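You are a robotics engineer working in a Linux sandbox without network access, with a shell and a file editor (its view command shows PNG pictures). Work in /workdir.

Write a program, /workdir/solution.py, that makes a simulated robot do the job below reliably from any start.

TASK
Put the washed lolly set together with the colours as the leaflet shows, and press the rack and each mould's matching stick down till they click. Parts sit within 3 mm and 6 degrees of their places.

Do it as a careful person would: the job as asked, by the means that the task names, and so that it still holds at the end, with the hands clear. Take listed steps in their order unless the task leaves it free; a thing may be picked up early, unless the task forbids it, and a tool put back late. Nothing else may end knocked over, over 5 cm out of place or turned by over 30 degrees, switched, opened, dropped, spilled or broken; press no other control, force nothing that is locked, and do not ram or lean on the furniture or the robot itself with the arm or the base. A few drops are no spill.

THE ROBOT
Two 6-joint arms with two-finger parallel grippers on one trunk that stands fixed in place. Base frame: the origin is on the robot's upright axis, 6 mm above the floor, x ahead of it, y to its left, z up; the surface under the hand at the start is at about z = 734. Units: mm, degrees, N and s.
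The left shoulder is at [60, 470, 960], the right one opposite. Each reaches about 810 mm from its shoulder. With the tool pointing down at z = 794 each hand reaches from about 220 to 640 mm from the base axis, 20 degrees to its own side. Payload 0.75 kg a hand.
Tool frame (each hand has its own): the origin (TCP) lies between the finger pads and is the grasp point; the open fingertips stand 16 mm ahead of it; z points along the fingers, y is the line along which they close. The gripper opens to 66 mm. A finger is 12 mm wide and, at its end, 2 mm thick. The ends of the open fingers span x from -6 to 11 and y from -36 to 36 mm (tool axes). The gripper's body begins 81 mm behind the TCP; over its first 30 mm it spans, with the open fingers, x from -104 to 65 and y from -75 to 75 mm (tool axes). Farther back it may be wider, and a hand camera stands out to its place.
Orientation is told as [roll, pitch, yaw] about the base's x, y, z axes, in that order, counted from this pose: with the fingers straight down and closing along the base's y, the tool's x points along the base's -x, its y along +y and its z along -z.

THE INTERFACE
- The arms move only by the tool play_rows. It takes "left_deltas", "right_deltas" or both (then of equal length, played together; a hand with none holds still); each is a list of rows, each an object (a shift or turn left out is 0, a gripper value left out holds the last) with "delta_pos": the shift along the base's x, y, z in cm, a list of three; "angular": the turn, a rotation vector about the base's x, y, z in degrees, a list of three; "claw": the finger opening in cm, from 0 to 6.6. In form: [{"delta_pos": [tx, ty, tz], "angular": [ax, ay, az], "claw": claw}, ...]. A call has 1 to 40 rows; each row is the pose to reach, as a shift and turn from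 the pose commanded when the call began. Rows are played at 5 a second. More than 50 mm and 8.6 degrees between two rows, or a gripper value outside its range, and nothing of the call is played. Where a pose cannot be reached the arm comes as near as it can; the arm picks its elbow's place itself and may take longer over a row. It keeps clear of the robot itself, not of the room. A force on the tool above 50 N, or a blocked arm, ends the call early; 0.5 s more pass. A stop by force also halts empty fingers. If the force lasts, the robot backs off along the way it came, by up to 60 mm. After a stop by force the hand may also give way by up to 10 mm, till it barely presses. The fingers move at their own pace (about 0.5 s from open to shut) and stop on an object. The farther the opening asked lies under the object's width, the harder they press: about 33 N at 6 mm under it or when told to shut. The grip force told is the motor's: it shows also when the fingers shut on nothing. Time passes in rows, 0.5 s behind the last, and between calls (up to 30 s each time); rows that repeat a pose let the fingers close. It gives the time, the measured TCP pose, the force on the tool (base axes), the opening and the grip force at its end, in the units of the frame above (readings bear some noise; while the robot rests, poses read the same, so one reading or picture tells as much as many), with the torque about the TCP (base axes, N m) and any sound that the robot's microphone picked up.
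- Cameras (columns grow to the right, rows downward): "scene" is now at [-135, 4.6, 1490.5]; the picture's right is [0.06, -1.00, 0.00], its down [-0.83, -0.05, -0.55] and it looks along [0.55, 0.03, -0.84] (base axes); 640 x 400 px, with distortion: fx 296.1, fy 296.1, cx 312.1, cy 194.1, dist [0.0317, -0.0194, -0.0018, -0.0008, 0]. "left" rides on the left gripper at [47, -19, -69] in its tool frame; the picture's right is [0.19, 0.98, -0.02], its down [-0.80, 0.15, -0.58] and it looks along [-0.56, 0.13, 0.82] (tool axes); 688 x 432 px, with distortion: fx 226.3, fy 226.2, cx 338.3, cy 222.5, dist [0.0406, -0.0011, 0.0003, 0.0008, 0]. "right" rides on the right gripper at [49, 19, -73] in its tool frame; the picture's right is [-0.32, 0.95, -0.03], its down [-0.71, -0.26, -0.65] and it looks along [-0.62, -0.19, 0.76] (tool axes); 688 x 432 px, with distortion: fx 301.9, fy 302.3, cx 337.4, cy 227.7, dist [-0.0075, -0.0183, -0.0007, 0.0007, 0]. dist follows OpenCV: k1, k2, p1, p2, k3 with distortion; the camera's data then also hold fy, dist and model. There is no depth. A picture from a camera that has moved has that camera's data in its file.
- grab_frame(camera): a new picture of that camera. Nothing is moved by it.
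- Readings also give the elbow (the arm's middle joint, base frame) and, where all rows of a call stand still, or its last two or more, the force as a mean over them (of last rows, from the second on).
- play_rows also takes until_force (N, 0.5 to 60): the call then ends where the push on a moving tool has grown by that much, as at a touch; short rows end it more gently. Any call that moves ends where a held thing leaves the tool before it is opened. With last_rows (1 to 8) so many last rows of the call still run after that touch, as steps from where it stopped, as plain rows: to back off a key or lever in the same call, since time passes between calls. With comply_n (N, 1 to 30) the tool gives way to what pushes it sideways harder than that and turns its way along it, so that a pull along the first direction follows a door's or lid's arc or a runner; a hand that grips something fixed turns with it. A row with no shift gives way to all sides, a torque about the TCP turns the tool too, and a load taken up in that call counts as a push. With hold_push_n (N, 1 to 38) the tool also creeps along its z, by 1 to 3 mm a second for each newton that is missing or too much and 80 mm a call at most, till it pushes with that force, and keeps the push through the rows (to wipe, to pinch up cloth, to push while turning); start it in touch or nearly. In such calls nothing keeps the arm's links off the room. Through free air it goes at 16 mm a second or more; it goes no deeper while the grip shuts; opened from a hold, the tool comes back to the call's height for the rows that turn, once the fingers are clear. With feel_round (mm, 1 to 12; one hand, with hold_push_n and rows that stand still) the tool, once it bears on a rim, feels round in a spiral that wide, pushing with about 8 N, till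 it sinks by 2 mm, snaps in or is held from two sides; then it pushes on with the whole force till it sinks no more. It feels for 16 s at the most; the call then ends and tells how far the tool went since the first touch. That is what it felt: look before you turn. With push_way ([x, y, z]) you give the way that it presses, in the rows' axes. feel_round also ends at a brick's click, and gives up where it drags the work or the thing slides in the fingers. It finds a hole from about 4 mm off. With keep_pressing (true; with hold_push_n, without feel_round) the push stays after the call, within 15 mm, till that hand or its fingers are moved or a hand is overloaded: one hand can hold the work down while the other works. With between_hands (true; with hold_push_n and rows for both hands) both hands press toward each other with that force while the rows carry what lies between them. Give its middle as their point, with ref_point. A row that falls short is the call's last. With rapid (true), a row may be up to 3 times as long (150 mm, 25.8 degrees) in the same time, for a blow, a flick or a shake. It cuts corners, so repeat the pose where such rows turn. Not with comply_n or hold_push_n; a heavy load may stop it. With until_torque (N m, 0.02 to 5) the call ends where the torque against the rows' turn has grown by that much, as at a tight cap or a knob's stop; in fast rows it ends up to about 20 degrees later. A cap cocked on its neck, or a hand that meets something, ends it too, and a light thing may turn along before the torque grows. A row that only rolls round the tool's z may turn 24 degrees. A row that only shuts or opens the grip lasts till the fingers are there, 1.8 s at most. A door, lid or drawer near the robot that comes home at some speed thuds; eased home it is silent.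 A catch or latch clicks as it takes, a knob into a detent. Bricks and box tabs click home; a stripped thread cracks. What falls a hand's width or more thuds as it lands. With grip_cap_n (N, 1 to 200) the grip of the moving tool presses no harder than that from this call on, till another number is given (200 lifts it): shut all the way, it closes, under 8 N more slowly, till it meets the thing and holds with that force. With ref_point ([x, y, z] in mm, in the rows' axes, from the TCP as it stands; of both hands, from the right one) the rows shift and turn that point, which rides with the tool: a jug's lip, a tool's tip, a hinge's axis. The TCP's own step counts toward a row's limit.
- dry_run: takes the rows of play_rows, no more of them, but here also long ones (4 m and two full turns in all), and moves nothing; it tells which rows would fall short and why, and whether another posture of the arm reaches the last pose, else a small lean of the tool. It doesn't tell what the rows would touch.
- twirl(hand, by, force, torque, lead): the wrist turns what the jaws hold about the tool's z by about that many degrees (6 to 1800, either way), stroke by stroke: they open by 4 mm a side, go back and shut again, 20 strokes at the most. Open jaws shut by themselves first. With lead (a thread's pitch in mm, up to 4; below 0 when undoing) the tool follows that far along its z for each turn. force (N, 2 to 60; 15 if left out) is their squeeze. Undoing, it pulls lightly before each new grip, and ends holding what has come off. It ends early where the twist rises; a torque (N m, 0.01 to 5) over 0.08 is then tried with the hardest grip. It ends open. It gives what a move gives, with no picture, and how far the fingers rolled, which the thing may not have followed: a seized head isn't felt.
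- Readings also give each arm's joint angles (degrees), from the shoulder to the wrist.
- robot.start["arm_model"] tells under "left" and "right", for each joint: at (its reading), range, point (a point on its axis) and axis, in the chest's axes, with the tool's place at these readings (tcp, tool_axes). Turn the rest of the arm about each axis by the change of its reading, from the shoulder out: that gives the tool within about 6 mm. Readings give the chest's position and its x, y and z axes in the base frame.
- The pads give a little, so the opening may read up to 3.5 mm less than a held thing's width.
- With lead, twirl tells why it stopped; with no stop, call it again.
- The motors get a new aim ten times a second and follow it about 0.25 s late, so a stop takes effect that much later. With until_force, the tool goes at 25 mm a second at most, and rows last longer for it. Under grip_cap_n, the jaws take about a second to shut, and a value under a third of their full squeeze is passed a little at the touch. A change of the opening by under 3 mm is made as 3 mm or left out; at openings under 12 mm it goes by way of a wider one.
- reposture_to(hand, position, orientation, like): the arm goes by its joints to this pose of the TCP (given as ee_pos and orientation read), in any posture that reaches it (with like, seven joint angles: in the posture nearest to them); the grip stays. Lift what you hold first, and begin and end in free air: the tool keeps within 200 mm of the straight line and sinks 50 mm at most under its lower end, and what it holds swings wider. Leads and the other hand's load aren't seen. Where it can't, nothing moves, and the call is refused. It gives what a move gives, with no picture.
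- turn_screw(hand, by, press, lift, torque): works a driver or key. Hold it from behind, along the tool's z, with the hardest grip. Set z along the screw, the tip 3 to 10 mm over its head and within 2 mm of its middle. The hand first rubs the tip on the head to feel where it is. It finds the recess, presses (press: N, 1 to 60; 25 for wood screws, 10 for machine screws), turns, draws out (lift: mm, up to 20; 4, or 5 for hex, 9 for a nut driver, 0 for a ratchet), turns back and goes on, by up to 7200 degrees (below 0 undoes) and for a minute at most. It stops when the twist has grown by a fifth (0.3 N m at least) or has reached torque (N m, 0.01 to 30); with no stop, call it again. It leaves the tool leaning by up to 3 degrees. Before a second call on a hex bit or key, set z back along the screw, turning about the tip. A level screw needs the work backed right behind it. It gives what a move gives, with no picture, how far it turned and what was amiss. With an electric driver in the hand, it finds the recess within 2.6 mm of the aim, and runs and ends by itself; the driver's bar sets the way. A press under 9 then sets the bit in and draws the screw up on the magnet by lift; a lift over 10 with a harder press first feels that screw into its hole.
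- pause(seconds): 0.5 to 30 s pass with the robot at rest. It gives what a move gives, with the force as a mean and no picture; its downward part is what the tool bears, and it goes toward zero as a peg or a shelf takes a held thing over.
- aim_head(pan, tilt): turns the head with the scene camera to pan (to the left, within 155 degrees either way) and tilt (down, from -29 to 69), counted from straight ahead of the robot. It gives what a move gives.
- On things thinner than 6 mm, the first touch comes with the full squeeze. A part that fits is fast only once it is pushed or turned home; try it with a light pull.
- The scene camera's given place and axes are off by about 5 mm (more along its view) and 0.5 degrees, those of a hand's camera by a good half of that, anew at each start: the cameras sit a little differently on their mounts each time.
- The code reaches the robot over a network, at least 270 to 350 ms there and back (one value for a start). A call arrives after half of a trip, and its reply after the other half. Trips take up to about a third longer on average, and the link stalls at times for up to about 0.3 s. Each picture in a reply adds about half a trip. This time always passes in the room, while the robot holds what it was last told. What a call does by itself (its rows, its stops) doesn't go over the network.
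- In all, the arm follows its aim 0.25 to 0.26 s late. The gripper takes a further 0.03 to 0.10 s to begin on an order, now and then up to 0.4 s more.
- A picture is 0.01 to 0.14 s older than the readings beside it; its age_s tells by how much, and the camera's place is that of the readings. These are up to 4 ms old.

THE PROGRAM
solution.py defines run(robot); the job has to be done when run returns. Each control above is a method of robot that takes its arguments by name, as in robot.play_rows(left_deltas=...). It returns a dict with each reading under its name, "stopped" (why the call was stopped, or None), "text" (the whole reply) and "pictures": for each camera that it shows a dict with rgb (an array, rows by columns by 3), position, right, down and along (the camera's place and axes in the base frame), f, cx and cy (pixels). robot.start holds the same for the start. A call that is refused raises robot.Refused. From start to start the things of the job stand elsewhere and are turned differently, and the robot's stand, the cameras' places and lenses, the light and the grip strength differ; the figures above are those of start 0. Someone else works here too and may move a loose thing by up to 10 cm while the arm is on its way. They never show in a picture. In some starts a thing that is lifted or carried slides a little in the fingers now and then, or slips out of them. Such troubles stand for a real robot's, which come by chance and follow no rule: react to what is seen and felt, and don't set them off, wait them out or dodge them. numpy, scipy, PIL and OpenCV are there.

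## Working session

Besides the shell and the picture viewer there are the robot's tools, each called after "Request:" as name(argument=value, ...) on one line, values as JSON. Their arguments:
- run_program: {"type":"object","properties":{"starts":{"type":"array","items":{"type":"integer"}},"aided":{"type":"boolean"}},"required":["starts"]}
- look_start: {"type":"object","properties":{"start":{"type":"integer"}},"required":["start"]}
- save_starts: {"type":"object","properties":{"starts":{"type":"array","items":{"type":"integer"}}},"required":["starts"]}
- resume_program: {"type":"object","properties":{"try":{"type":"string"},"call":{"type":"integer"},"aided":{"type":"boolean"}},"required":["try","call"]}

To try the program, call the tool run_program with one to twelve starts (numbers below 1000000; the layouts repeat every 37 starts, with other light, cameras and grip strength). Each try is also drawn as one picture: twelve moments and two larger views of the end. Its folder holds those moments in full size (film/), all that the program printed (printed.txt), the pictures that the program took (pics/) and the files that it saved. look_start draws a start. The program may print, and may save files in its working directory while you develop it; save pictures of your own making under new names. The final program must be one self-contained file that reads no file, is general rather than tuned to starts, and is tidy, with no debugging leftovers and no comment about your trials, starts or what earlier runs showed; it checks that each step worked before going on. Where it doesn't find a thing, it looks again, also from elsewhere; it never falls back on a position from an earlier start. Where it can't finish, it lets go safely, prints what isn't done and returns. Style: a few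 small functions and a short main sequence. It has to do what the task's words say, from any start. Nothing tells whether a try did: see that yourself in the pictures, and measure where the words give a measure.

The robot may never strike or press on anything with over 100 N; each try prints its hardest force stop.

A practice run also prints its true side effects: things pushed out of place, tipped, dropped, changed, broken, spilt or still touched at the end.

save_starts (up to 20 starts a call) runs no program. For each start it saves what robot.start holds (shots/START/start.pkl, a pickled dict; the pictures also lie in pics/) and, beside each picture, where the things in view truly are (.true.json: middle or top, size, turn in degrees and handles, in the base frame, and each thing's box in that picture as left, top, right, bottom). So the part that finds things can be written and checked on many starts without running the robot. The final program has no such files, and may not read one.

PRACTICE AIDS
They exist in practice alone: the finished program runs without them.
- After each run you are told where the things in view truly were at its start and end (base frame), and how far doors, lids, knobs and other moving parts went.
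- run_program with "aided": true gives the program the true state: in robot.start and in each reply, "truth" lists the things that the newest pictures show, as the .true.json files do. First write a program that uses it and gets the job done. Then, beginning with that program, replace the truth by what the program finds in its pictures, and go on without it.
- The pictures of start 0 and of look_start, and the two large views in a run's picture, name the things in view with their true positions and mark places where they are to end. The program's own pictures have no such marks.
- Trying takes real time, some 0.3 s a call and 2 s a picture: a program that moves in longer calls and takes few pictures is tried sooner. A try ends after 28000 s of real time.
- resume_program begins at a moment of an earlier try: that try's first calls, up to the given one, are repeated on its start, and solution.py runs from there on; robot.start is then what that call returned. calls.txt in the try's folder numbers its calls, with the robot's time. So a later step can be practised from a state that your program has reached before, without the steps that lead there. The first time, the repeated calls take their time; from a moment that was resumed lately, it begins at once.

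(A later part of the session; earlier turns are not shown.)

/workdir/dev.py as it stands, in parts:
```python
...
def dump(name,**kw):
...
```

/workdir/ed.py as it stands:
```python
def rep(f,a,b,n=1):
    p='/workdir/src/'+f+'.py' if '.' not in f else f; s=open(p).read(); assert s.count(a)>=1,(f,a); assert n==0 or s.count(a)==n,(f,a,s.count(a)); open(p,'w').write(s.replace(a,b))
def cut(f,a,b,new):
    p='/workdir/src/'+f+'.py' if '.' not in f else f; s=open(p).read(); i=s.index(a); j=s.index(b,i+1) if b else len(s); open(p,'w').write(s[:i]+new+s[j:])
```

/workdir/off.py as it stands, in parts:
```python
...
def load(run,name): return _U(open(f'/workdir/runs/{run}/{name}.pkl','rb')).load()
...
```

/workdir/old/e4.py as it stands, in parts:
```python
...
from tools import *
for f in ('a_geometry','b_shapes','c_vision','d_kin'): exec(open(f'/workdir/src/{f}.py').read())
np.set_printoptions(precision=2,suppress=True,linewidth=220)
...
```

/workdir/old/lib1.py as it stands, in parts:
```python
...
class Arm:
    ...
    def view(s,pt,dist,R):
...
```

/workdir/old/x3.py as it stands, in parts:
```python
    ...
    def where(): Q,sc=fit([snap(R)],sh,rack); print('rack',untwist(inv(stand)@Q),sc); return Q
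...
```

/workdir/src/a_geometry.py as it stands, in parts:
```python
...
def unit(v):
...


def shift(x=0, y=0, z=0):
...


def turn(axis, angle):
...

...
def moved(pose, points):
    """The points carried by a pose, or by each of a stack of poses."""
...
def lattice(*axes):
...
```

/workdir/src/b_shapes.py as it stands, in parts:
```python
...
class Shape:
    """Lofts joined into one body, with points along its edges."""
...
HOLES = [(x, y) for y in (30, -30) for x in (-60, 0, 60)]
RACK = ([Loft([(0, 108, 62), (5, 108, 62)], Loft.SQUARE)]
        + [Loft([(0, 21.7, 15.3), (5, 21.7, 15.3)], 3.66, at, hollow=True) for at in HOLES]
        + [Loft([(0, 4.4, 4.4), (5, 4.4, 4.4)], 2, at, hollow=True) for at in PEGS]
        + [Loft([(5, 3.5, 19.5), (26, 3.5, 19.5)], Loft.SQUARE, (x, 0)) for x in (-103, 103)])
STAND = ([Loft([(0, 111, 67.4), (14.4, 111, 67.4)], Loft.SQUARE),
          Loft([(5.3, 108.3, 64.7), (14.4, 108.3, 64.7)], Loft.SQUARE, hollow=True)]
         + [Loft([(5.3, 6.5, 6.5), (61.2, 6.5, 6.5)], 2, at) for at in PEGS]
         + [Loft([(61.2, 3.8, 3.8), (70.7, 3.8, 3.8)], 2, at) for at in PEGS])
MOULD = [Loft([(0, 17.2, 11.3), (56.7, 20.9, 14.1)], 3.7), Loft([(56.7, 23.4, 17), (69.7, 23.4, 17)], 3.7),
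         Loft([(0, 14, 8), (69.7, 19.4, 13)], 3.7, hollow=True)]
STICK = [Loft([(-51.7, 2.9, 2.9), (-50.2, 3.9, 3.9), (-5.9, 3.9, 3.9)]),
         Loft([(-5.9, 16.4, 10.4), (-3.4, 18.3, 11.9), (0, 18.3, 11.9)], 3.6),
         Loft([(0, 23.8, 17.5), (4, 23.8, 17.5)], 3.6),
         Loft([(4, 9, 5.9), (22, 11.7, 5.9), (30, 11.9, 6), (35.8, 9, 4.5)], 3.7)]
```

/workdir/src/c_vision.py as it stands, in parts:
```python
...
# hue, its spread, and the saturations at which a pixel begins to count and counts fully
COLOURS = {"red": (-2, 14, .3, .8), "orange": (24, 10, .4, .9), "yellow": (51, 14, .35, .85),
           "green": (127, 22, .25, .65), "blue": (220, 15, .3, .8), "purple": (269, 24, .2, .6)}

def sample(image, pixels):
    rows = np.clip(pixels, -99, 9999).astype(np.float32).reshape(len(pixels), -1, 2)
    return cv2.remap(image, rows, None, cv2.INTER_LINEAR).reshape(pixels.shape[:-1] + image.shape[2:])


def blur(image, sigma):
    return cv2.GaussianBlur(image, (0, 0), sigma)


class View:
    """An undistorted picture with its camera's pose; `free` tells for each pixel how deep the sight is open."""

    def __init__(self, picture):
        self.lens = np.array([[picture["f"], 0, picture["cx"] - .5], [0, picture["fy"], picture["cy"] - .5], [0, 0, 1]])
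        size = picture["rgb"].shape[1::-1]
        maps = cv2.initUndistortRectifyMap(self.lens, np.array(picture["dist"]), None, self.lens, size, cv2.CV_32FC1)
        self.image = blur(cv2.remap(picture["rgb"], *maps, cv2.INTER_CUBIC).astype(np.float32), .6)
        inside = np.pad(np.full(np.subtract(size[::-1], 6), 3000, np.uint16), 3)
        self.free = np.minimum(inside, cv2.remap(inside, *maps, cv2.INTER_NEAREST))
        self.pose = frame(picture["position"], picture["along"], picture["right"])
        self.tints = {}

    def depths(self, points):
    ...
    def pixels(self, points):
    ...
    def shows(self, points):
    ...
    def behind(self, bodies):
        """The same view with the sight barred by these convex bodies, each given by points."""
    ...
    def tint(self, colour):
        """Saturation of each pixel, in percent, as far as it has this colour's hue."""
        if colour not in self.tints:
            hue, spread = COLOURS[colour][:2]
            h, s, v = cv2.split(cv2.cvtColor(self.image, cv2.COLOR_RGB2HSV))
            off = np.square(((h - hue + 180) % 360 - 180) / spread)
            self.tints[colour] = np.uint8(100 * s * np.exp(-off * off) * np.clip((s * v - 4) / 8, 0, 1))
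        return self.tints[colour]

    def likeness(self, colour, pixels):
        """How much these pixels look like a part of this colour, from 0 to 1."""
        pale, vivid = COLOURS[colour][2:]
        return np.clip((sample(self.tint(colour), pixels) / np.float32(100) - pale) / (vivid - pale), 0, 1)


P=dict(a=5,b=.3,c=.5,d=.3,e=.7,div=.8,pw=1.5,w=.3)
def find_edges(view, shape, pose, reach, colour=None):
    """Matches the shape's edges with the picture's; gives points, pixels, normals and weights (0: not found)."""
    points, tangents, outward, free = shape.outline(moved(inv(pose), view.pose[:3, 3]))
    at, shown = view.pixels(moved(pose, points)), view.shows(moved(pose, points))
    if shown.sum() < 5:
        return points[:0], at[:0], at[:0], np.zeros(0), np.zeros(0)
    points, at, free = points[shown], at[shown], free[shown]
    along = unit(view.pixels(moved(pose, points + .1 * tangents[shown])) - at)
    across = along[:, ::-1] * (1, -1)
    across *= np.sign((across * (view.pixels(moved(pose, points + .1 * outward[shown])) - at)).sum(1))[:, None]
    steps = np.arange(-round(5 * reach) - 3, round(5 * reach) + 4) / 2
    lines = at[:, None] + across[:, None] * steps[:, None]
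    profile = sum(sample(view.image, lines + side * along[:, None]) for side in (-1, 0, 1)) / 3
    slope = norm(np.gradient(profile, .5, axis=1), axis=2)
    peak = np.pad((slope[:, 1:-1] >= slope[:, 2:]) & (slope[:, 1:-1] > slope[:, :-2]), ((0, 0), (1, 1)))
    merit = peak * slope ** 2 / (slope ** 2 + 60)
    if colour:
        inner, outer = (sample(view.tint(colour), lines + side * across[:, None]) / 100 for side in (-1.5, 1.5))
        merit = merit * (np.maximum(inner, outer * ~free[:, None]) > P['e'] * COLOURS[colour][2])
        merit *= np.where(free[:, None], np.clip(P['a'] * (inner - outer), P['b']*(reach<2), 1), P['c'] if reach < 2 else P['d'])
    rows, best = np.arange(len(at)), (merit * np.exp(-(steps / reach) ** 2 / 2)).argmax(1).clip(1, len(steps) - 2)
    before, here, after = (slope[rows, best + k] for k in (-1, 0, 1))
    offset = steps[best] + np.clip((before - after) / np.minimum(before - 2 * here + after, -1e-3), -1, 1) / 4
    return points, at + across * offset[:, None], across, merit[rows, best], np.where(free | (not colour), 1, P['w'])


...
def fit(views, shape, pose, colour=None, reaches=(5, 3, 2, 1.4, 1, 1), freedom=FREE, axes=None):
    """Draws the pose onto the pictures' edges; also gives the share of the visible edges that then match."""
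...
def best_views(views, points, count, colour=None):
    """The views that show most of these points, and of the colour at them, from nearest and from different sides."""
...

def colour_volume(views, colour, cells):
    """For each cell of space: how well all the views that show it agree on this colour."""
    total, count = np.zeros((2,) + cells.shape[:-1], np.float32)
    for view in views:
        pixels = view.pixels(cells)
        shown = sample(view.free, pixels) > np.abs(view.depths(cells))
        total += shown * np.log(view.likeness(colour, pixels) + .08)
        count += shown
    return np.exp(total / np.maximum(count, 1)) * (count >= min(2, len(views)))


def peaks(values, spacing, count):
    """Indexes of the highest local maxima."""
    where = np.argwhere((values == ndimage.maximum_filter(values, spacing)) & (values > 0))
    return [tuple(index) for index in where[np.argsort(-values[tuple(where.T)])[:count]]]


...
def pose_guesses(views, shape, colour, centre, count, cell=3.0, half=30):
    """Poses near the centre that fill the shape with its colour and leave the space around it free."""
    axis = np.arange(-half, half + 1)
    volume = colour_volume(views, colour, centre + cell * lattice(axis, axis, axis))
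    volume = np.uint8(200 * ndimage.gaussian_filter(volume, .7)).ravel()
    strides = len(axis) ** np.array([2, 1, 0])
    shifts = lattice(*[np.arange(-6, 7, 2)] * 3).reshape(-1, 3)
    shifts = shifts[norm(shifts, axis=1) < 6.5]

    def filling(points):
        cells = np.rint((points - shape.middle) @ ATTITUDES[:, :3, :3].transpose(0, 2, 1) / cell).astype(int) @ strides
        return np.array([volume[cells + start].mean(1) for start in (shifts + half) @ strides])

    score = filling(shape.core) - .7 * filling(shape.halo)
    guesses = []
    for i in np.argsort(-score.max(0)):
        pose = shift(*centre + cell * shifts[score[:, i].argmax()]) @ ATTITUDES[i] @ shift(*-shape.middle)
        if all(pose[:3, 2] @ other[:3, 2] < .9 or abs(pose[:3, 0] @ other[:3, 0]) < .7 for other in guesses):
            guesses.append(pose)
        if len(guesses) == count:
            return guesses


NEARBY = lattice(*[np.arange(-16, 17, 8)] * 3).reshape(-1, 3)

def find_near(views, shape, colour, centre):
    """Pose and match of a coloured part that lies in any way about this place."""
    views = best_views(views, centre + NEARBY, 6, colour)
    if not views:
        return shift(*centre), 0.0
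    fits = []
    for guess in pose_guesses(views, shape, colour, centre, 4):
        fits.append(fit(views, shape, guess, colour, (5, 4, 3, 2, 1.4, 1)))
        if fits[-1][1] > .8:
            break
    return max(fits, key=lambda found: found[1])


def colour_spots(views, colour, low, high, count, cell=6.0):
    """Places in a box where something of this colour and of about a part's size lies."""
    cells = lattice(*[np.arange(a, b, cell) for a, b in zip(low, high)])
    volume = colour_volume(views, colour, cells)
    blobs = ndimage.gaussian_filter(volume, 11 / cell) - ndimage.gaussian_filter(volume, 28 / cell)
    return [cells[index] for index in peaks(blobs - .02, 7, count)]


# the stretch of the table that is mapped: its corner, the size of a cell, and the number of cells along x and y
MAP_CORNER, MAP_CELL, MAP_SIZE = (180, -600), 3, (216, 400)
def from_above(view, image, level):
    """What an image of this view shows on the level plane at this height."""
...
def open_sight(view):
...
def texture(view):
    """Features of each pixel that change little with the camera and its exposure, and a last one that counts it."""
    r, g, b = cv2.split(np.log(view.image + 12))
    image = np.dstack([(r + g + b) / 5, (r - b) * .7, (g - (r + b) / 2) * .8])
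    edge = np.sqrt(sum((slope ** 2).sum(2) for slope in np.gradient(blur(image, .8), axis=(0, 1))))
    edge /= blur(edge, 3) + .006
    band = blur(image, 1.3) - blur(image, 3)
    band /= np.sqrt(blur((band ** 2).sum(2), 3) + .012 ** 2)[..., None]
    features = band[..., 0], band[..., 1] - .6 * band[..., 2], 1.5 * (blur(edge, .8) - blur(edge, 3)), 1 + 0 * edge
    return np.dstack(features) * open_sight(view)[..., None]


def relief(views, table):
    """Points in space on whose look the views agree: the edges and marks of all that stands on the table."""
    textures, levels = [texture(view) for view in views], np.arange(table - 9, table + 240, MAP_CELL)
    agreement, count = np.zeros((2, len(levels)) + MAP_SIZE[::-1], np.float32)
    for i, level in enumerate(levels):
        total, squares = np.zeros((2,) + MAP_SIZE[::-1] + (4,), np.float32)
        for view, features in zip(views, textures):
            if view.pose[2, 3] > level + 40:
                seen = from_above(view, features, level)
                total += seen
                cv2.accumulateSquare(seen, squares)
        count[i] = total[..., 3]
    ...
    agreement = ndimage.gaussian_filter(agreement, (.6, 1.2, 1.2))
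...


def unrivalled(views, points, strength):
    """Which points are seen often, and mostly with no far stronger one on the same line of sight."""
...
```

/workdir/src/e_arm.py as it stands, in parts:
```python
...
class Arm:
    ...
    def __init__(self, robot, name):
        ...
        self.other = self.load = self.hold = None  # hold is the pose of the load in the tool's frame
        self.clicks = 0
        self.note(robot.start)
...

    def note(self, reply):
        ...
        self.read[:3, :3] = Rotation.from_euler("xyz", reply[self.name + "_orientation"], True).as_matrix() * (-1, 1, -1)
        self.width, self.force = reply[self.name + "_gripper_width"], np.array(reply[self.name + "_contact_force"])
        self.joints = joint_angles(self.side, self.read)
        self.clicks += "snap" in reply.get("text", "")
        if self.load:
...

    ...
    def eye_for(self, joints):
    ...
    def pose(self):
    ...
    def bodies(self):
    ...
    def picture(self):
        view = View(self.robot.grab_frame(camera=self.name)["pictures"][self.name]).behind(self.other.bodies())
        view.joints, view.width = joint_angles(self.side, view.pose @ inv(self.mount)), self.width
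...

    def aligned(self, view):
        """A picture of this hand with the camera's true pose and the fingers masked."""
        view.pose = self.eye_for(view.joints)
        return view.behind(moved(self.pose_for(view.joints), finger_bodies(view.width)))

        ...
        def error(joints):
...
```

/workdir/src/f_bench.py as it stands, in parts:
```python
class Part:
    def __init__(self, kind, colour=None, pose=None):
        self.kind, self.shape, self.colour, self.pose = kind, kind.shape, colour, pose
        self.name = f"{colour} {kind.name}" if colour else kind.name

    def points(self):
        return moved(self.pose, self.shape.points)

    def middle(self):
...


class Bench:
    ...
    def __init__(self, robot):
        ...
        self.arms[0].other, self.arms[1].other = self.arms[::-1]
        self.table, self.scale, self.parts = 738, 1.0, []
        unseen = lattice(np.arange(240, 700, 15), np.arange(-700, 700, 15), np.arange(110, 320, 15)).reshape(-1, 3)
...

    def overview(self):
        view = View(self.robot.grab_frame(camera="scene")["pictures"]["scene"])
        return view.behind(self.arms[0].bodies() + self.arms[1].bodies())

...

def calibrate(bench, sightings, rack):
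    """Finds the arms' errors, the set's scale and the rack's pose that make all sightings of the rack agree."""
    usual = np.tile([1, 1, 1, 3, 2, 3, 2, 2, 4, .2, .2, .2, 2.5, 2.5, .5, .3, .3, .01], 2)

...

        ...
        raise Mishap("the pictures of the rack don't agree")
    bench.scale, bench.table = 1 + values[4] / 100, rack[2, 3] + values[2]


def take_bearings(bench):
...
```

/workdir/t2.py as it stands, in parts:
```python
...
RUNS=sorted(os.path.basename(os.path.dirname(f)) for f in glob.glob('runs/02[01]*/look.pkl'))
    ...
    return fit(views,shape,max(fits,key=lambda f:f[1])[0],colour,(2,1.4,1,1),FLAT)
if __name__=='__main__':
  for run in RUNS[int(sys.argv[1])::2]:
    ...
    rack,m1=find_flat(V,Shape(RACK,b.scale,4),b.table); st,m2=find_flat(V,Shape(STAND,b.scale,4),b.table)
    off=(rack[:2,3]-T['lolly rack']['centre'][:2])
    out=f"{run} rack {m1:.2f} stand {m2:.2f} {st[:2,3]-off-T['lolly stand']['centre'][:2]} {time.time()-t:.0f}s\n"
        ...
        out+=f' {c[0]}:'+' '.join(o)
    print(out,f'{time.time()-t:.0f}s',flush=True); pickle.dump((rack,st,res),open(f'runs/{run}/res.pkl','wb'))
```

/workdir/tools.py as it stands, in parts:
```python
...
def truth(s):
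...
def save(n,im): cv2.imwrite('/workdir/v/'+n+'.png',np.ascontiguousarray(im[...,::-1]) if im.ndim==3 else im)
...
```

```bash
cd /workdir && python - <<'E'
from ed import *
cut('c_vision','COLOURS = ','def sample','''COLOURS = {"red": (2, 13, .3, .8), "orange": (23, 11, .4, .9), "yellow": (46, 13, .35, .85),
           "green": (120, 24, .25, .65), "blue": (220, 16, .3, .8), "purple": (272, 26, .2, .6)}


def hue_gap(hue, colour):
    """Difference from a colour's hue, in its spreads."""
    return ((hue - colour[0] + 180) % 360 - 180) / colour[1]


''')
cut('c_vision','            hue, spread = COLOURS','            self.tints[colour] =','''            h, s, v = cv2.split(cv2.cvtColor(self.image * self.balance, cv2.COLOR_RGB2HSV))
            off = np.square(hue_gap(h, colour))
''')
rep('c_vision','COLOURS[colour][2:]','colour[2:]'); rep('c_vision','COLOURS[colour][2]','colour[2]')
rep('c_vision','def __init__(self, picture):','def __init__(self, picture, balance=1):')
rep('c_vision','self.tints = {}','self.balance, self.tints = balance, {}')
cut('c_vision','def find_near','def colour_spots','''def find_near(views, shape, colour, centre, likely):
    """Pose and match of a coloured part that lies in any way about this place; the likely poses are tried first."""
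    best = shift(*centre), 0.0
    for guess in itertools.chain(likely, pose_guesses(views, shape, colour, centre, 5)):
        best = max(best, fit(views, shape, guess, colour, (5, 4, 3, 2, 1.4, 1)), key=lambda found: found[1])
        if best[1] > .75:
            break
    return fit(views, shape, best[0], colour, (1.4, 1, 1))


def hue_at(views, points, colour):
    """The usual hue at these points, among the pixels that are roughly of this colour."""
    seen = [sample(view.image, view.pixels(points))[view.shows(points)] * view.balance for view in views]
    h, s, _ = cv2.cvtColor(np.concatenate(seen)[None], cv2.COLOR_RGB2HSV)[0].T
    gaps = hue_gap(h, colour)
    return colour[0] + colour[1] * float(np.median(np.r_[0, gaps[(np.abs(gaps) < 2.5) & (s > colour[2])]]))


def white_balance(views, points):
    """Gains of red, green and blue that make these points grey."""
    grey = np.median(np.concatenate([sample(view.image, view.pixels(points))[view.shows(points)] for view in views]), 0)
    return grey.mean() / grey


''')
rep('c_vision','''            guesses.append(pose)
        if len(guesses) == count:
            return guesses''','''            guesses.append(pose)
            yield pose
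        if len(guesses) == count:
            return''')
rep('e_arm','View(self.robot.grab_frame(camera=self.name)["pictures"][self.name]).behind(self.other.bodies())','View(self.robot.grab_frame(camera=self.name)["pictures"][self.name])')
rep('e_arm','''self.width
        return view
''','''self.width
        return view.behind(self.other.bodies())
''')
rep('e_arm','view.pose = self.eye_for(view.joints)','view.pose, view.balance = self.eye_for(view.joints), self.balance')
rep('e_arm','self.clicks = 0','self.clicks, self.balance = 0, 1')
rep('f_bench','["pictures"]["scene"])','["pictures"]["scene"], self.balance)')
rep('f_bench','self.table, self.scale, self.parts = 738, 1.0, []','self.table, self.scale, self.balance, self.parts = 738, 1.0, 1, []')
rep('f_bench','''    bench.scale, bench.table = 1 + values[4] / 100, rack[2, 3] + values[2]
''','''    bench.scale, bench.table = 1 + values[4] / 100, rack[2, 3] + values[2]
    return rack @ shift(*values[:3]) @ turn(Z, values[3])
''')
cut('f_bench','    calibrate(bench, sightings, rack)\n',None,'''    rack = calibrate(bench, sightings, rack)
    plate = moved(rack, lattice(range(-80, 81, 10), (-54, -6, 6, 54), [5]).reshape(-1, 3) * bench.scale)
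    bench.balance = white_balance([view], plate)
    for arm, views in zip(bench.arms, pictures):
        arm.balance = white_balance(map(arm.aligned, views), plate)
    return rack, [arm.aligned(view) for arm, views in zip(bench.arms, pictures) for view in views]


''')
cut('f_bench','class Part:','    def points','''class Part:
    """A piece of the set; `colour` is a tuple like those in COLOURS, and `match` tells how surely it was seen."""

    def __init__(self, kind, pose, colour=None, match=1.0):
        self.kind, self.shape, self.name = kind, kind.shape, kind.name
        self.pose, self.colour, self.match = pose, colour, match

''')
E
cat > src/g_find.py <<'E'
# ---------------------------------------------------------------- finding the parts and reading the leaflet


def candidates(bench, views, colour, low, high):
    """What may be moulds or sticks of about this colour on a stretch of the table."""
    for spot in colour_spots(views, colour, (*low, bench.table - 12), (*high, bench.table + 130), 4):
        near = best_views(views, spot + NEARBY, 6, colour)
        upright = shift(*spot[:2], bench.table) @ turn(Z, [0, 90, 45, 135])
        (pose, match), kind = find_near(near, bench.mould.shape, colour, spot, upright), bench.mould
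        if match < .75:
            stick = find_near(near, bench.stick.shape, colour, spot, [])
            if stick[1] > match:
                (pose, match), kind = stick, bench.stick
        if match > .35 and moved(pose, kind.shape.middle)[2] > bench.table - 15:
            yield Part(kind, pose, (hue_at(near, moved(pose, kind.shape.core), colour), *colour[1:]), match)


def find_parts(bench, views):
    """The likeliest mould and stick of each colour, by kind and colour name."""
    seen, parts = [], {}
    found = [part for colour in COLOURS.values() for part in candidates(bench, views, colour, (190, -620), (810, 620))]
    for part in sorted(found, key=lambda part: -part.match):
        if all(norm(part.middle() - other.middle()) > 20 for other in seen):
            seen.append(part)
    for kind in (bench.mould, bench.stick):
        alike = [part for part in seen if part.kind is kind]
        costs = [[min(hue_gap(part.colour[0], colour) ** 2 / 6 - part.match, 0) for part in alike]
                 for colour in COLOURS.values()]
        chosen = {row: alike[i] for row, i in zip(*linear_sum_assignment(costs)) if costs[row][i] < 0}
        for row, (name, colour) in enumerate(COLOURS.items()):
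            parts[kind, name] = chosen.get(row, Part(kind, None, colour, 0))
            parts[kind, name].name = f"{name} {kind.name}"
    print('other', [(p.kind.name, round(p.colour[0]), round(float(p.match), 2)) for p in seen if p not in parts.values()][:3])  # dev
    return parts


def find_clutter(bench, views):
    """Points on what stands on the table besides the parts, carried down to the table."""
    points = relief(views, bench.table)
    points = points[points[:, 2] > bench.table + 8]
    known = cKDTree(np.concatenate([part.points() for part in bench.parts if part.pose is not None]))
    points = points[known.query(points)[0] > 9]
    points = points[cKDTree(points).query(points, 8)[0][:, -1] < 8]
    return points


def colour_blots(view, colour, cells):
    """Middles and sizes of the patches of a colour on a plane, counted in its cells."""
    _, _, stats, middles = cv2.connectedComponentsWithStats(np.uint8(view.likeness(colour, view.pixels(cells)) > .15))
    return np.c_[middles, stats[:, 2:4]][1:][stats[1:, 4] > 25]


def leaflet_readings(view, cells):
    """Orders in which six patches, one of each colour, form two level rows of three; each with its error."""
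    blots = [colour_blots(view, colour, cells) for colour in COLOURS.values()]
    if not all(map(len, blots)):
        return
    grid = np.array(HOLES) * (1, -1) / 60
    for first in blots[-1]:
        near = [some[np.argsort(norm(some[:, :2] - first[:2], axis=1))[:2]] for some in blots[:-1]]
        for six in map(np.array, itertools.product(*near, [first])):
            rows = np.argsort(six[:, 1]).reshape(2, 3)
            order = np.take_along_axis(rows, np.argsort(six[rows, 0]), 1).ravel()
            places = six[order, :2] - six[:, :2].mean(0)
            axes = np.linalg.lstsq(grid, places)[0]
            if 8 < axes[0, 0] < 30 and np.abs(axes / axes[0, 0] - np.eye(2)).max() < .45:
                yield tuple(order), (grid @ axes - places).std() / axes[0, 0], axes, six


E
cat > t3.py <<'E'
from t2 import *
class Kind:
    def __init__(s,n,sh): s.name,s.shape=n,sh
def prep(run):
    d=load(run,'look'); b=d['bench']; V=d['views']; rack,st,_=pickle.load(open(f'runs/{run}/res.pkl','rb'))
    pts=moved(rack,lattice(np.arange(-80,81,10),[-54,-6,6,54],[5]).reshape(-1,3)*b.scale)
    for W in (V[:24],V[24:],[d['scene']]):
        g=white_balance(W,pts)
        for v in W: v.balance=g
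    return b,V,rack,st,d['scene']
if __name__=='__main__':
  for run in RUNS[int(sys.argv[1])::2]:
    b,V,rack,st,sc=prep(run); b.mould,b.stick=Kind('mould',Shape(MOULD,b.scale)),Kind('stick',Shape(STICK,b.scale)); t=time.time()
    parts=find_parts(b,V); T=truth(int(run[9:])); off=rack[:2,3]-T['lolly rack']['centre'][:2]
    print(run,' '.join(f"{p.name[0]}{p.match*100:.0f}/{p.colour[0]:.0f}"+('' if p.pose is not None and norm(p.middle()[:2]-off-T.get(p.name.replace(' ',' lolly '),{'centre':[0,0]})['centre'][:2])<25 else '!') for p in parts.values()),round(time.time()-t),flush=True)
    b.parts=[Part(Kind('rack',Shape(RACK,b.scale,4)),rack),Part(Kind('stand',Shape(STAND,b.scale,4)),st),*parts.values()]
    pickle.dump(([(p.name,p.pose,p.colour,p.match) for p in b.parts],find_clutter(b,V)),open(f'runs/{run}/parts.pkl','wb'))
E
export OMP_NUM_THREADS=1 OPENBLAS_NUM_THREADS=1; (python t3.py 0 > a.txt 2>&1 & python t3.py 1 > b.txt 2>&1; wait); cat a.txt b.txt
```

```text
other [('mould', 3, 0.52), ('mould', 103, 0.49), ('stick', 24, 0.39)]
020_start0 r95/1 o95/20 y95/44 g62/115 b84/219 p88/270 r83/4 o93/25 y91/46 g0/120! b86/220 p71/273 41
other []
021_start1 r84/3 o89/22 y90/46 g89/124 b88/220 p82/271 r84/-1 o90/20 y89/43 g65/111 b77/217 p72/270 44
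other [('stick', 42, 0.54), ('stick', 46, 0.4), ('stick', 107, 0.39)]
021_start21 r78/6 o90/24 y88/47 g83/126 b71/222 p86/274 r93/0 o93/22 y80/44 g85/123 b88/217 p87/272 48
other []
021_start27 r92/1 o85/21 y91/42 g88/122 b93/217 p79/267 r0/2! o85/18 y70/42 g65/113 b75/215 p69/271 45
other [('stick', 21, 0.62), ('mould', 115, 0.38)]
021_start34 r78/5 o94/24 y88/46 g91/122 b88/221 p81/275 r93/4 o92/24 y90/46 g81/119 b91/220 p88/275 39
other [('mould', 1, 0.57)]
021_start36 r85/-0 o80/20 y88/44 g69/117 b90/217 p73/272 r0/2! o93/25 y88/48 g82/125 b89/223 p80/276 45
other [('stick', 114, 0.37)]
020_start13 r84/5 o95/24 y85/46 g82/121 b69/220 p78/273 r89/1 o82/22 y93/45 g85/118 b85/219 p78/273 42
other [('stick', 1, 0.58), ('mould', 42, 0.44), ('mould', 100, 0.4)]
021_start19 r87/-1 o96/20 y92/44 g90/118 b93/218 p61/274 r89/4 o89/24 y88/47 g84/121 b85/220 p82/271 46
other [('stick', 6, 0.49)]
021_start22 r81/3 o84/21 y81/45 g76/116 b75/218 p76/273 r92/3 o86/23 y92/45 g84/117 b89/220 p93/271 47
other [('stick', 39, 0.48), ('stick', 269, 0.38)]
021_start30 r89/2 o94/22 y91/45 g84/122 b74/220 p79/267 r81/-1 o86/20 y82/43 g89/116 b88/217 p85/270 39
other [('mould', 39, 0.39)]
021_start35 r86/3 o92/22 y94/47 g66/121 b80/220 p78/271 r94/3 o81/22 y92/46 g59/115! b83/219 p83/275 45
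other [('mould', 1, 0.65), ('mould', 39, 0.49), ('stick', -2, 0.4)]
021_start4 r86/3 o92/23 y96/46 g77/120 b83/220 p72/273 r92/-1 o94/21 y92/46 g68/114 b78/219 p89/271 43
```

```bash
cd /workdir && python - <<'E'
from ed import *
cut('c_vision','def colour_volume','def peaks','''def colour_volume(views, colour, cells):
    """For each cell of space: how well the views that show it, the near ones above all, agree on this colour."""
    total, weights, count = np.zeros((3,) + cells.shape[:-1], np.float32)
    for view in views:
        pixels, rays = view.pixels(cells), cells - view.pose[:3, 3]
        shown = sample(view.free, pixels) > np.abs(rays @ view.pose[:3, 2])
        weight = shown / (np.einsum("...i,...i", rays, rays) / 200 ** 2 + .5) ** 2
        total += weight * np.log(view.likeness(colour, pixels) + .08)
        weights += weight
        count += shown
    return np.exp(total / (weights + 1e-9)) * (count >= min(2, len(views)))


''')
rep('g_find','bench.table + 130), 4)','bench.table + 130), 6)')
E
export OMP_NUM_THREADS=1 OPENBLAS_NUM_THREADS=1; (python t3.py 0 > a.txt 2>&1 & python t3.py 1 > b.txt 2>&1; wait); cat a.txt b.txt | grep -v other
cat > t6.py <<'E'
from t3 import *
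ims=[]
for run in ['020_start0','020_start13','021_start35','021_start27']:
    b,V,rack,st,sc=prep(run); parts,Pt=pickle.load(open(f'runs/{run}/parts.pkl','rb'))
    H=np.full(MAP_SIZE[::-1],-20.); i=((Pt[:,:2]-MAP_CORNER)/3).round().astype(int); np.maximum.at(H,(i[:,1],i[:,0]),Pt[:,2]-b.table)
    c=cv2.applyColorMap(np.uint8(np.clip((H+10)*1.2,0,255)),cv2.COLORMAP_TURBO)[...,::-1].copy(); c[H<-15]=255
    for n,Q,_,_ in parts:
        if Q is not None:
            i=((moved(Q,Shape({'rack':RACK,'stand':STAND,'mould':MOULD,'stick':STICK}[n.split()[-1]],b.scale).points)[:,:2]-MAP_CORNER)/3).round().astype(int); c[i[:,1],i[:,0]]=np.where(H[i[:,1],i[:,0],None]<0,190,c[i[:,1],i[:,0]])
    ims+=[cv2.resize(a.transpose(1,0,2)[::-1,::-1],(560,302),interpolation=cv2.INTER_NEAREST) for a in (c,np.uint8(from_above(sc,sc.image,b.table).clip(0,255)))]
save('p',grid(ims,2))
E
python t6.py
```

```text
020_start0 r95/1 o95/20 y95/44 g62/115 b84/219 p88/270 r83/4 o92/25 y88/46 g0/120! b86/220 p71/273 57
021_start1 r84/3 o89/22 y90/46 g89/124 b88/220 p81/271 r84/-1 o89/20 y90/43 g64/111 b77/217 p72/270 61
021_start21 r79/6 o90/24 y88/47 g83/126 b70/222 p86/274 r93/0 o93/22 y80/44 g85/123 b88/217 p87/272 73
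021_start27 r92/1 o85/21 y91/42 g88/122 b93/217 p79/267 r57/-7 o0/23! y70/42 g65/113 b75/215 p69/271 62
021_start34 r78/5 o94/24 y88/46 g91/122 b90/221 p81/275 r93/4 o92/24 y90/46 g81/119 b91/220 p88/275 74
021_start36 r85/-0 o80/20 y88/44 g71/116 b90/217 p72/272 r0/2! o93/25 y88/48 g82/125 b90/223 p80/276 74
020_start13 r86/4 o95/24 y84/47 g82/121 b64/220 p79/273 r89/1 o82/22 y93/45 g0/120! b85/219 p80/273 53
021_start19 r87/-1 o96/20 y92/45 g90/118 b93/218 p62/274 r89/4 o90/24 y88/47 g83/121 b85/220 p82/271 67
021_start22 r77/3 o84/21 y81/45 g76/116 b75/218 p76/273 r91/3 o86/23 y92/45 g80/118 b89/220 p93/271 67
021_start30 r89/2 o94/22 y90/44 g85/122 b73/220 p79/267 r81/-1 o86/20 y82/43 g89/116 b88/217 p85/270 61
021_start35 r80/3 o92/22 y93/47 g66/121 b80/220 p78/271 r94/3 o83/22 y78/45 g0/120! b83/219 p83/275 80
021_start4 r86/3 o92/23 y96/46 g74/120 b83/220 p72/273 r92/-1 o94/21 y92/46 g67/114 b78/219 p89/271 81
```

View /workdir/v/p.png

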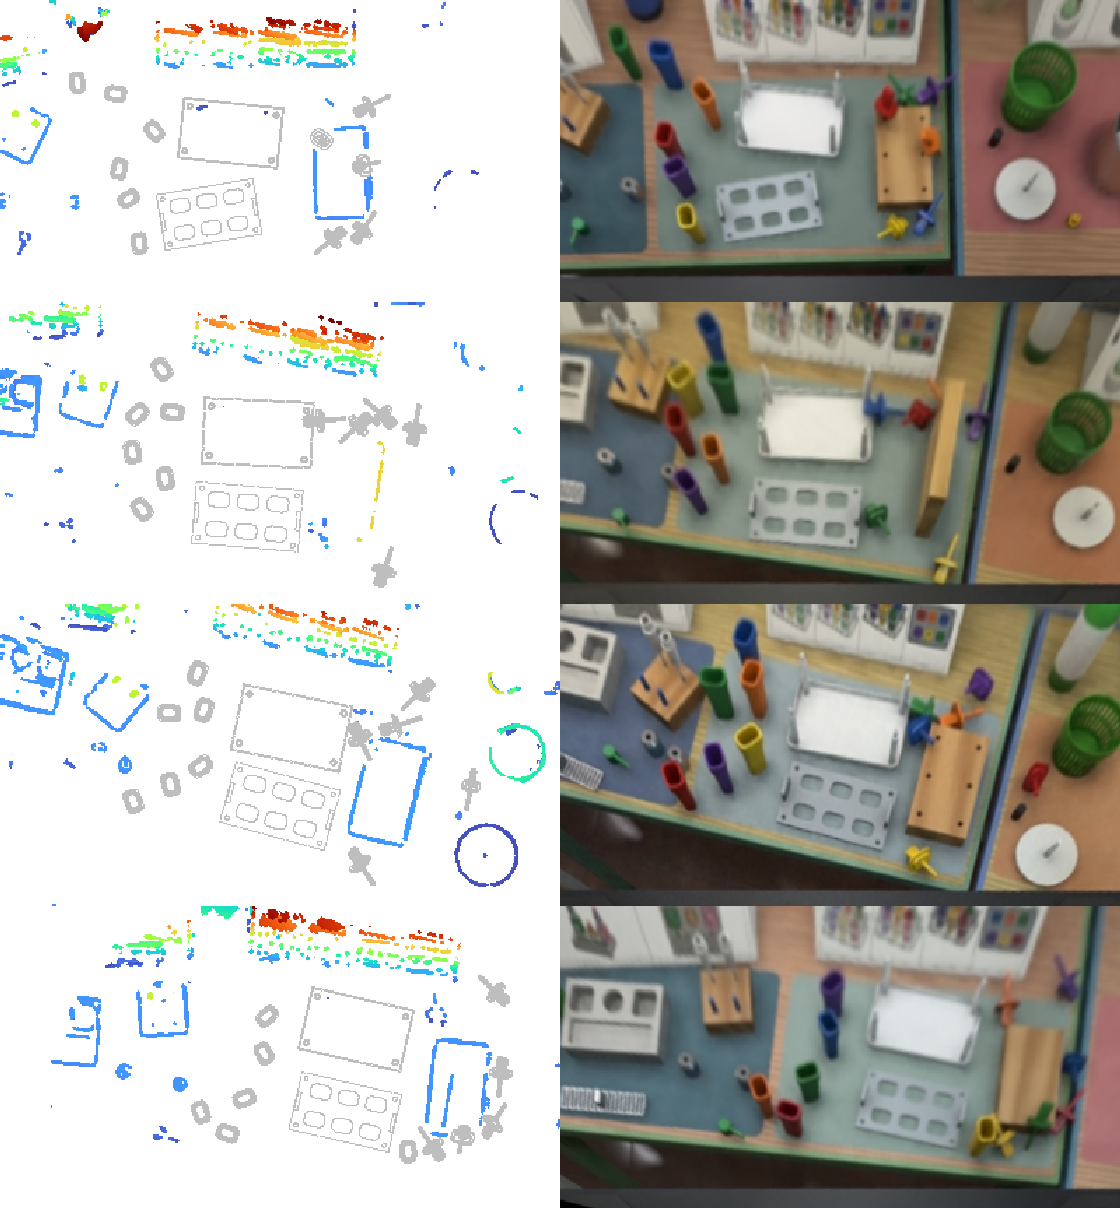

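```bash
cd /workdir && cat > t1.py <<'E'
from t3 import *
for run,c in [('020_start13','green'),('020_start0','green'),('021_start27','orange'),('021_start27','red'),('021_start35','green')]:
    b,V,rack,st,sc=prep(run); M,S=Shape(MOULD,b.scale),Shape(STICK,b.scale); col=COLOURS[c]; T=truth(int(run[9:]))[c+' lolly stick']['centre']; t=time.time()
    sp=colour_spots(V,col,(190,-620,b.table-12),(810,620,b.table+130),8); print(run,c,T,time.time()-t)
    for i,p in enumerate(sp):
        if norm(p-T)<50:
            near=best_views(V,p+NEARBY,6,col); print(' ',i,p,[round(float(fit(near,S,g,col,(5,4,3,2,1.4,1))[1]),2) for g in pose_guesses(near,S,col,p,8)],find_near(near,M,col,p,[])[1].__round__(2))
E
python t1.py
```

```text
020_start13 green [344.0, -84.0, 760.0] 2.1229004859924316
  7 [352.   -80.   756.28] [0.85, 0.61, 0.66, 0.86, 0.24, 0.35, 0.35, 0.35] 0.22
020_start0 green [596.0, -132.0, 754.0] 2.197388172149658
021_start27 orange [603.0, -337.0, 766.0] 2.0046846866607666
  1 [ 568.   -338.    757.25] [0.27, 0.31, 0.29, 0.21, 0.23, 0.25, 0.26, 0.25] 0.23
021_start27 red [369.0, -463.0, 765.0] 2.0463662147521973
  1 [ 358.   -452.    775.25] [0.51, 0.55, 0.56, 0.22, 0.28, 0.25, 0.72, 0.26] 0.22
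021_start35 green [580.0, -195.0, 760.0] 2.039332866668701
  6 [ 586.   -182.    761.19] [0.51, 0.45, 0.26, 0.24, 0.24, 0.28, 0.22, 0.46] 0.19
```

```bash
cd /workdir && cat > t1.py <<'E'
from t3 import *
R={}
for run in RUNS[int(sys.argv[1])::2]:
    b,V,rack,st,sc=prep(run); T=truth(int(run[9:])); off=rack[:2,3]-T['lolly rack']['centre'][:2]
    cells=lattice(np.arange(190,810,6.),np.arange(-620,620,6.),np.arange(b.table,b.table+100,6.)); px=[np.float32(v.pixels(cells)) for v in V]
    W=[np.float32((sample(v.free,p)>np.abs(v.depths(cells)))/(((cells-v.pose[:3,3])**2).sum(-1)/200**2+.5)) for v,p in zip(V,px)]
    for c,col in COLOURS.items():
        L=[v.likeness(col,p) for v,p in zip(V,px)]
        for pw in (1,2):
          for eps,cap in ((.08,1),(.08,.5),(.25,.5)):
            vol=np.exp(sum(w**pw*np.log(np.minimum(l/cap,1)+eps) for w,l in zip(W,L))/(sum(w**pw for w in W)+1e-9))*(sum(w>0 for w in W)>=2)-eps
            for z0 in (0,2):
              for sg in (7,11):
                G=ndimage.gaussian_filter(vol[...,z0:],sg/6,mode='constant')
                for kind in ('dog','ring'):
                    if kind=='dog': B=G-ndimage.gaussian_filter(G,(4.5,4.5,0))
                    else: B=G-np.max([np.roll(G,d,(0,1))+np.roll(G,-d,(0,1)) for d in np.int32(np.round(8*turn(Z,np.arange(0,180,15))[:,:2,0]))],0)/2
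                    sp=np.array([cells[:,:,z0:][i] for i in peaks(B,7,30)])
                    for n in ('mould','stick'):
                        if (run[9:],c,n)==('36','red','stick'): continue
                        dd=norm(sp[:,:2]-off-T[f'{c} lolly {n}']['centre'][:2],axis=1)<28
                        R.setdefault((pw,eps,cap,z0,sg,kind),[]).append((int(dd.argmax()) if dd.any() else 99,run[9:]+c[0]+n[0]))
pickle.dump(R,open(f'R{sys.argv[1]}.pkl','wb'))
E
export OMP_NUM_THREADS=1 OPENBLAS_NUM_THREADS=1; (python t1.py 0 & python t1.py 1; wait); python - <<'E'
import pickle
A,B=(pickle.load(open(f'R{i}.pkl','rb')) for i in (0,1))
o=sorted(A,key=lambda k:sum(min(max(r-1,0),15) for r,_ in A[k]+B[k]))
for k in o[:10]+o[-2:]: print(k,' '.join(f'{b}:{a}' for a,b in sorted(A[k]+B[k])[::-1][:7]))
E
```

```text
(1, 0.08, 0.5, 0, 11, 'dog') 0gs:6 36bs:2 34gs:2 27os:2 1gs:2 13gs:2 4ym:1
(1, 0.25, 0.5, 0, 11, 'dog') 0gs:7 36bs:2 34gs:2 1gs:2 13gs:2 4ym:1 4rs:1
(1, 0.08, 1, 0, 11, 'ring') 0gs:4 4gs:2 36bs:2 35gs:2 34gs:2 27os:2 22gs:2
(1, 0.08, 1, 2, 11, 'dog') 0gs:7 22gs:3 36bs:2 35gs:2 34gs:2 27os:2 1gs:2
(1, 0.08, 1, 0, 11, 'dog') 0gs:8 22gs:3 36bs:2 35gs:2 34gs:2 1gs:2 1bs:2
(1, 0.08, 1, 2, 11, 'ring') 0gs:4 4gs:3 35gs:3 27os:3 36bs:2 34gs:2 22gs:2
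(1, 0.08, 0.5, 2, 11, 'dog') 0gs:6 36bs:3 22gs:3 4gs:2 34gs:2 27os:2 1gs:2
(1, 0.25, 0.5, 2, 11, 'dog') 0gs:8 22gs:3 36bs:2 34gs:2 27os:2 1gs:2 13gs:2
(2, 0.25, 0.5, 0, 11, 'dog') 0gs:7 22gs:3 13gs:3 36bs:2 35gs:2 34gm:2 27os:2
(2, 0.08, 1, 0, 11, 'ring') 35gs:5 0gs:4 4gs:3 13gs:3 36bs:2 34gm:2 27os:2
(1, 0.08, 1, 0, 7, 'dog') 22gs:99 13rs:99 0gs:13 13gs:5 27os:4 36bs:2 27rs:2
(2, 0.08, 1, 0, 7, 'dog') 22gs:99 13rs:99 13gs:11 0gs:9 27os:5 35gs:4 36bs:2
```

```bash
cd /workdir && python - <<'E'
from ed import *
cut('c_vision','COLOURS = ','def hue_gap','''COLOURS = {"red": (1, 14, .3, .6), "orange": (23, 11, .4, .7), "yellow": (46, 13, .35, .65),
           "green": (120, 24, .25, .45), "blue": (220, 16, .3, .55), "purple": (272, 26, .2, .4)}


''')
rep('c_vision','200 ** 2 + .5) ** 2','200 ** 2 + .5)')
cut('c_vision','    volume = colour_volume(views, colour, cells)\n    blobs','# the stretch','''    volume = ndimage.gaussian_filter(colour_volume(views, colour, cells) - .08, 11 / cell, mode="constant")
    blobs = volume - ndimage.gaussian_filter(volume, (27 / cell, 27 / cell, 0)).clip(0)
    return [cells[index] for index in peaks(blobs - .03, 7, count)]


''')
rep('c_vision','centre, 5))','centre, 7))')
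rep('g_find','''    for spot in colour_spots(views, colour, (*low, bench.table - 12), (*high, bench.table + 130), 6):
''','''    sure = set()
    for spot in colour_spots(views, colour, (*low, bench.table), (*high, bench.table + 130), 7):
''')
rep('g_find','''            yield Part(kind, pose, (hue_at(near, moved(pose, kind.shape.core), colour), *colour[1:]), match)
''','''            hue = hue_at(near, moved(pose, kind.shape.core), colour)
            yield Part(kind, pose, (hue, *colour[1:]), match)
            sure |= {kind} if match > .75 and abs(hue_gap(hue, colour)) < .6 else set()
        if len(sure) == 2:
            return
''')
cut('c_vision','def relief(','def unrivalled','''def agreement_at(views, textures, level):
    """For each cell of a level plane: how alike it looks in the views, and in how many it is seen."""
    total, squares = np.zeros((2,) + MAP_SIZE[::-1] + (4,), np.float32)
    for view, features in zip(views, textures):
        if view.pose[2, 3] > level + 25:
            seen = from_above(view, features, level)
            total += seen
            cv2.accumulateSquare(seen, squares)
    count = total[..., 3]
    return (total ** 2 - squares) @ np.float32([1, 1, 1, 0]) / (count * (count - 1) + 20), count


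def relief(views, table):
    """Points in space on whose look the views agree: the edges and marks of all that stands on the table."""
    textures, levels = [texture(view) for view in views], np.arange(table - 9, table + 250, MAP_CELL)
    agreement, count = np.stack([agreement_at(views, textures, level) for level in levels], 1)
    agreement = ndimage.gaussian_filter(agreement, (.6, 1.2, 1.2))
    best = (agreement == ndimage.maximum_filter(agreement, (7, 1, 1))) & (agreement > P['th'])
    best &= agreement > .75 * ndimage.maximum_filter(agreement, (15, 5, 5))
    points = np.argwhere(best)[:, ::-1] * MAP_CELL + np.r_[MAP_CORNER, levels[0]]
    return points[unrivalled(views, points, agreement[best] * np.sqrt(count[best]))]


''')
rep('c_vision',"w=.3)","w=.3,th=.17)")
rep('c_vision','count = total[..., 3]','count = total[..., 3].copy()')
rep('g_find','points = relief(views, bench.table)','points = np.concatenate([relief(half, bench.table) for half in (views[:24], views[24:])])')
rep('g_find','query(points, 8)[0][:, -1] < 8','query(points, 10)[0][:, -1] < 10')
E
export OMP_NUM_THREADS=1 OPENBLAS_NUM_THREADS=1; (python t3.py 0 > a.txt 2>&1 & python t3.py 1 > b.txt 2>&1; wait); cat a.txt b.txt | grep -v other; sed -i 's/for a in (c,np.uint8.*$/for a in (c,)]/' t6.py; python t6.py
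```

```text
020_start0 r92/1 o95/20 y95/44 g62/115 b81/219 p88/270 r84/4 o92/25 y91/46 g0/120! b86/220 p71/273 45
021_start1 r84/3 o89/22 y92/47 g89/124 b87/220 p81/271 r84/-1 o89/20 y90/43 g63/110 b80/217 p72/270 47
021_start21 r79/6 o90/24 y87/46 g83/126 b76/221 p86/274 r93/0 o93/22 y80/44 g85/123 b88/217 p87/272 26
021_start27 r91/1 o85/21 y91/42 g88/122 b94/217 p79/267 r76/-6 o85/18 y73/41 g65/113 b80/215 p70/271 57
021_start34 r77/5 o94/24 y88/46 g92/122 b90/221 p81/275 r93/4 o92/24 y89/46 g81/119 b91/220 p88/275 27
Traceback (most recent call last):
  File "/workdir/t3.py", line 17, in <module>
    pickle.dump(([(p.name,p.pose,p.colour,p.match) for p in b.parts],find_clutter(b,V)),open(f'runs/{run}/parts.pkl','wb'))
                                                                     ~~~~~~~~~~~~^^^^^
  File "/workdir/src/g_find.py", line 44, in find_clutter
    points = np.concatenate([relief(half, bench.table) for half in (views[:24], views[24:])])
                             ~~~~~~^^^^^^^^^^^^^^^^^^^
  File "/workdir/src/c_vision.py", line 306, in relief
    return points[unrivalled(views, points, agreement[best] * np.sqrt(count[best]))]
                  ~~~~~~~~~~^^^^^^^^^^^^^^^^^^^^^^^^^^^^^^^^^^^^^^^^^^^^^^^^^^^^^^^
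  File "/workdir/src/c_vision.py", line 313, in unrivalled
    shown, strongest = view.shows(points), np.zeros(view.free.shape, np.float32)
                       ~~~~~~~~~~^^^^^^^^
  File "/workdir/src/c_vision.py", line 43, in shows
    return sample(self.free, self.pixels(points)) > np.abs(self.depths(points))
           ~~~~~~^^^^^^^^^^^^^^^^^^^^^^^^^^^^^^^^
  File "/workdir/src/c_vision.py", line 15, in sample
    return cv2.remap(image, rows, None, cv2.INTER_LINEAR).reshape(pixels.shape[:-1] + image.shape[2:])
           ~~~~~~~~~^^^^^^^^^^^^^^^^^^^^^^^^^^^^^^^^^^^^^
cv2.error: OpenCV(4.12.0) /io/opencv/modules/imgproc/src/imgwarp.cpp:1713: error: (-215:Assertion failed) dst.cols < SHRT_MAX && dst.rows < SHRT_MAX && src.cols < SHRT_MAX && src.rows < SHRT_MAX in function 'remap'

020_start13 r84/5 o95/24 y85/46 g82/122 b71/220 p79/273 r89/1 o82/22 y93/45 g91/118 b85/219 p78/273 35
021_start19 r89/-1 o96/20 y93/44 g90/118 b93/218 p62/274 r89/4 o88/23 y88/47 g84/121 b85/220 p89/272 33
Traceback (most recent call last):
  File "/workdir/t3.py", line 17, in <module>
    pickle.dump(([(p.name,p.pose,p.colour,p.match) for p in b.parts],find_clutter(b,V)),open(f'runs/{run}/parts.pkl','wb'))
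                                                                     ~~~~~~~~~~~~^^^^^
  File "/workdir/src/g_find.py", line 44, in find_clutter
    points = np.concatenate([relief(half, bench.table) for half in (views[:24], views[24:])])
                             ~~~~~~^^^^^^^^^^^^^^^^^^^
  File "/workdir/src/c_vision.py", line 306, in relief
    return points[unrivalled(views, points, agreement[best] * np.sqrt(count[best]))]
                  ~~~~~~~~~~^^^^^^^^^^^^^^^^^^^^^^^^^^^^^^^^^^^^^^^^^^^^^^^^^^^^^^^
  File "/workdir/src/c_vision.py", line 313, in unrivalled
    shown, strongest = view.shows(points), np.zeros(view.free.shape, np.float32)
                       ~~~~~~~~~~^^^^^^^^
  File "/workdir/src/c_vision.py", line 43, in shows
    return sample(self.free, self.pixels(points)) > np.abs(self.depths(points))
           ~~~~~~^^^^^^^^^^^^^^^^^^^^^^^^^^^^^^^^
  File "/workdir/src/c_vision.py", line 15, in sample
    return cv2.remap(image, rows, None, cv2.INTER_LINEAR).reshape(pixels.shape[:-1] + image.shape[2:])
           ~~~~~~~~~^^^^^^^^^^^^^^^^^^^^^^^^^^^^^^^^^^^^^
cv2.error: OpenCV(4.12.0) /io/opencv/modules/imgproc/src/imgwarp.cpp:1713: error: (-215:Assertion failed) dst.cols < SHRT_MAX && dst.rows < SHRT_MAX && src.cols < SHRT_MAX && src.rows < SHRT_MAX in function 'remap'
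```

View /workdir/v/p.png

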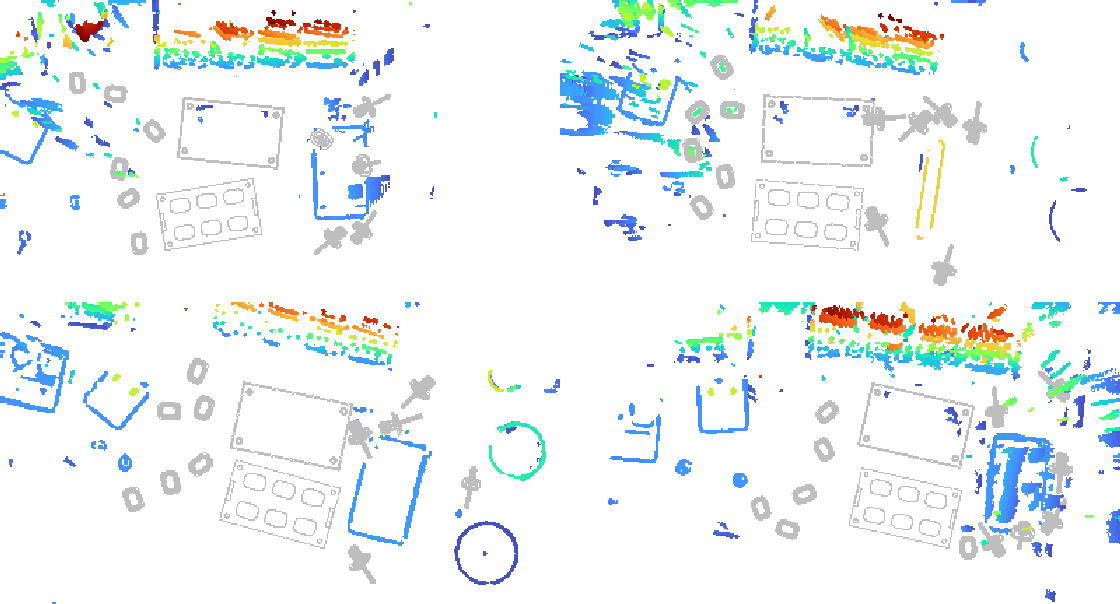

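```bash
cd /workdir && python - <<'E'
from ed import *
cut('c_vision','def sample','def blur','''def sample(image, pixels):
    count = pixels[..., 0].size
    rows = np.zeros((count // 500 + 1, 500, 2), np.float32)
    rows.reshape(-1, 2)[:count] = np.clip(pixels, -99, 9999).reshape(-1, 2)
    values = cv2.remap(image, rows, None, cv2.INTER_LINEAR).reshape((-1,) + image.shape[2:])
    return values[:count].reshape(pixels.shape[:-1] + image.shape[2:])


''')
rep('g_find','points = np.concatenate([relief(half, bench.table) for half in (views[:24], views[24:])])','points = relief(views, bench.table)')
rep('c_vision','''    return np.dstack(features) * open_sight(view)[..., None]
''','''    rows, columns = np.indices(edge.shape)
    rays = unit(np.dstack([columns, rows, 1 + 0 * rows]) @ inv(view.lens).T) @ view.pose[:3, :3].T
    return np.dstack(features) * np.float32(open_sight(view) * rays[..., 2] ** 2)[..., None]
''')
rep('c_vision','and a last one that counts it."""','weighted by the sight\'s steepness."""')
cut('c_vision','    count = total[..., 3].copy()','def relief(','''    pairs = total ** 2 - squares
    return pairs @ np.float32([1, 1, 1, 0]) / (pairs[..., 3] + 6), total[..., 3].copy()


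''')
rep('c_vision','th=.17','th=.22')
E
cat > t1.py <<'E'
from t3 import *
for run in [['020_start0','020_start13'],['021_start35','021_start27']][int(sys.argv[1])]:
    b,V,rack,st,sc=prep(run); parts,Pt=pickle.load(open(f'runs/{run}/parts.pkl','rb'))
    b.parts=[Part(Kind(n,Shape({'rack':RACK,'stand':STAND,'mould':MOULD,'stick':STICK}[n.split()[-1]],b.scale)),Q) for n,Q,_,_ in parts]
    pickle.dump((parts,find_clutter(b,V)),open(f'runs/{run}/parts.pkl','wb'))
E
export OMP_NUM_THREADS=1 OPENBLAS_NUM_THREADS=1; (python t1.py 0 & python t1.py 1; wait); python t6.py
```

```text
(no output)
```

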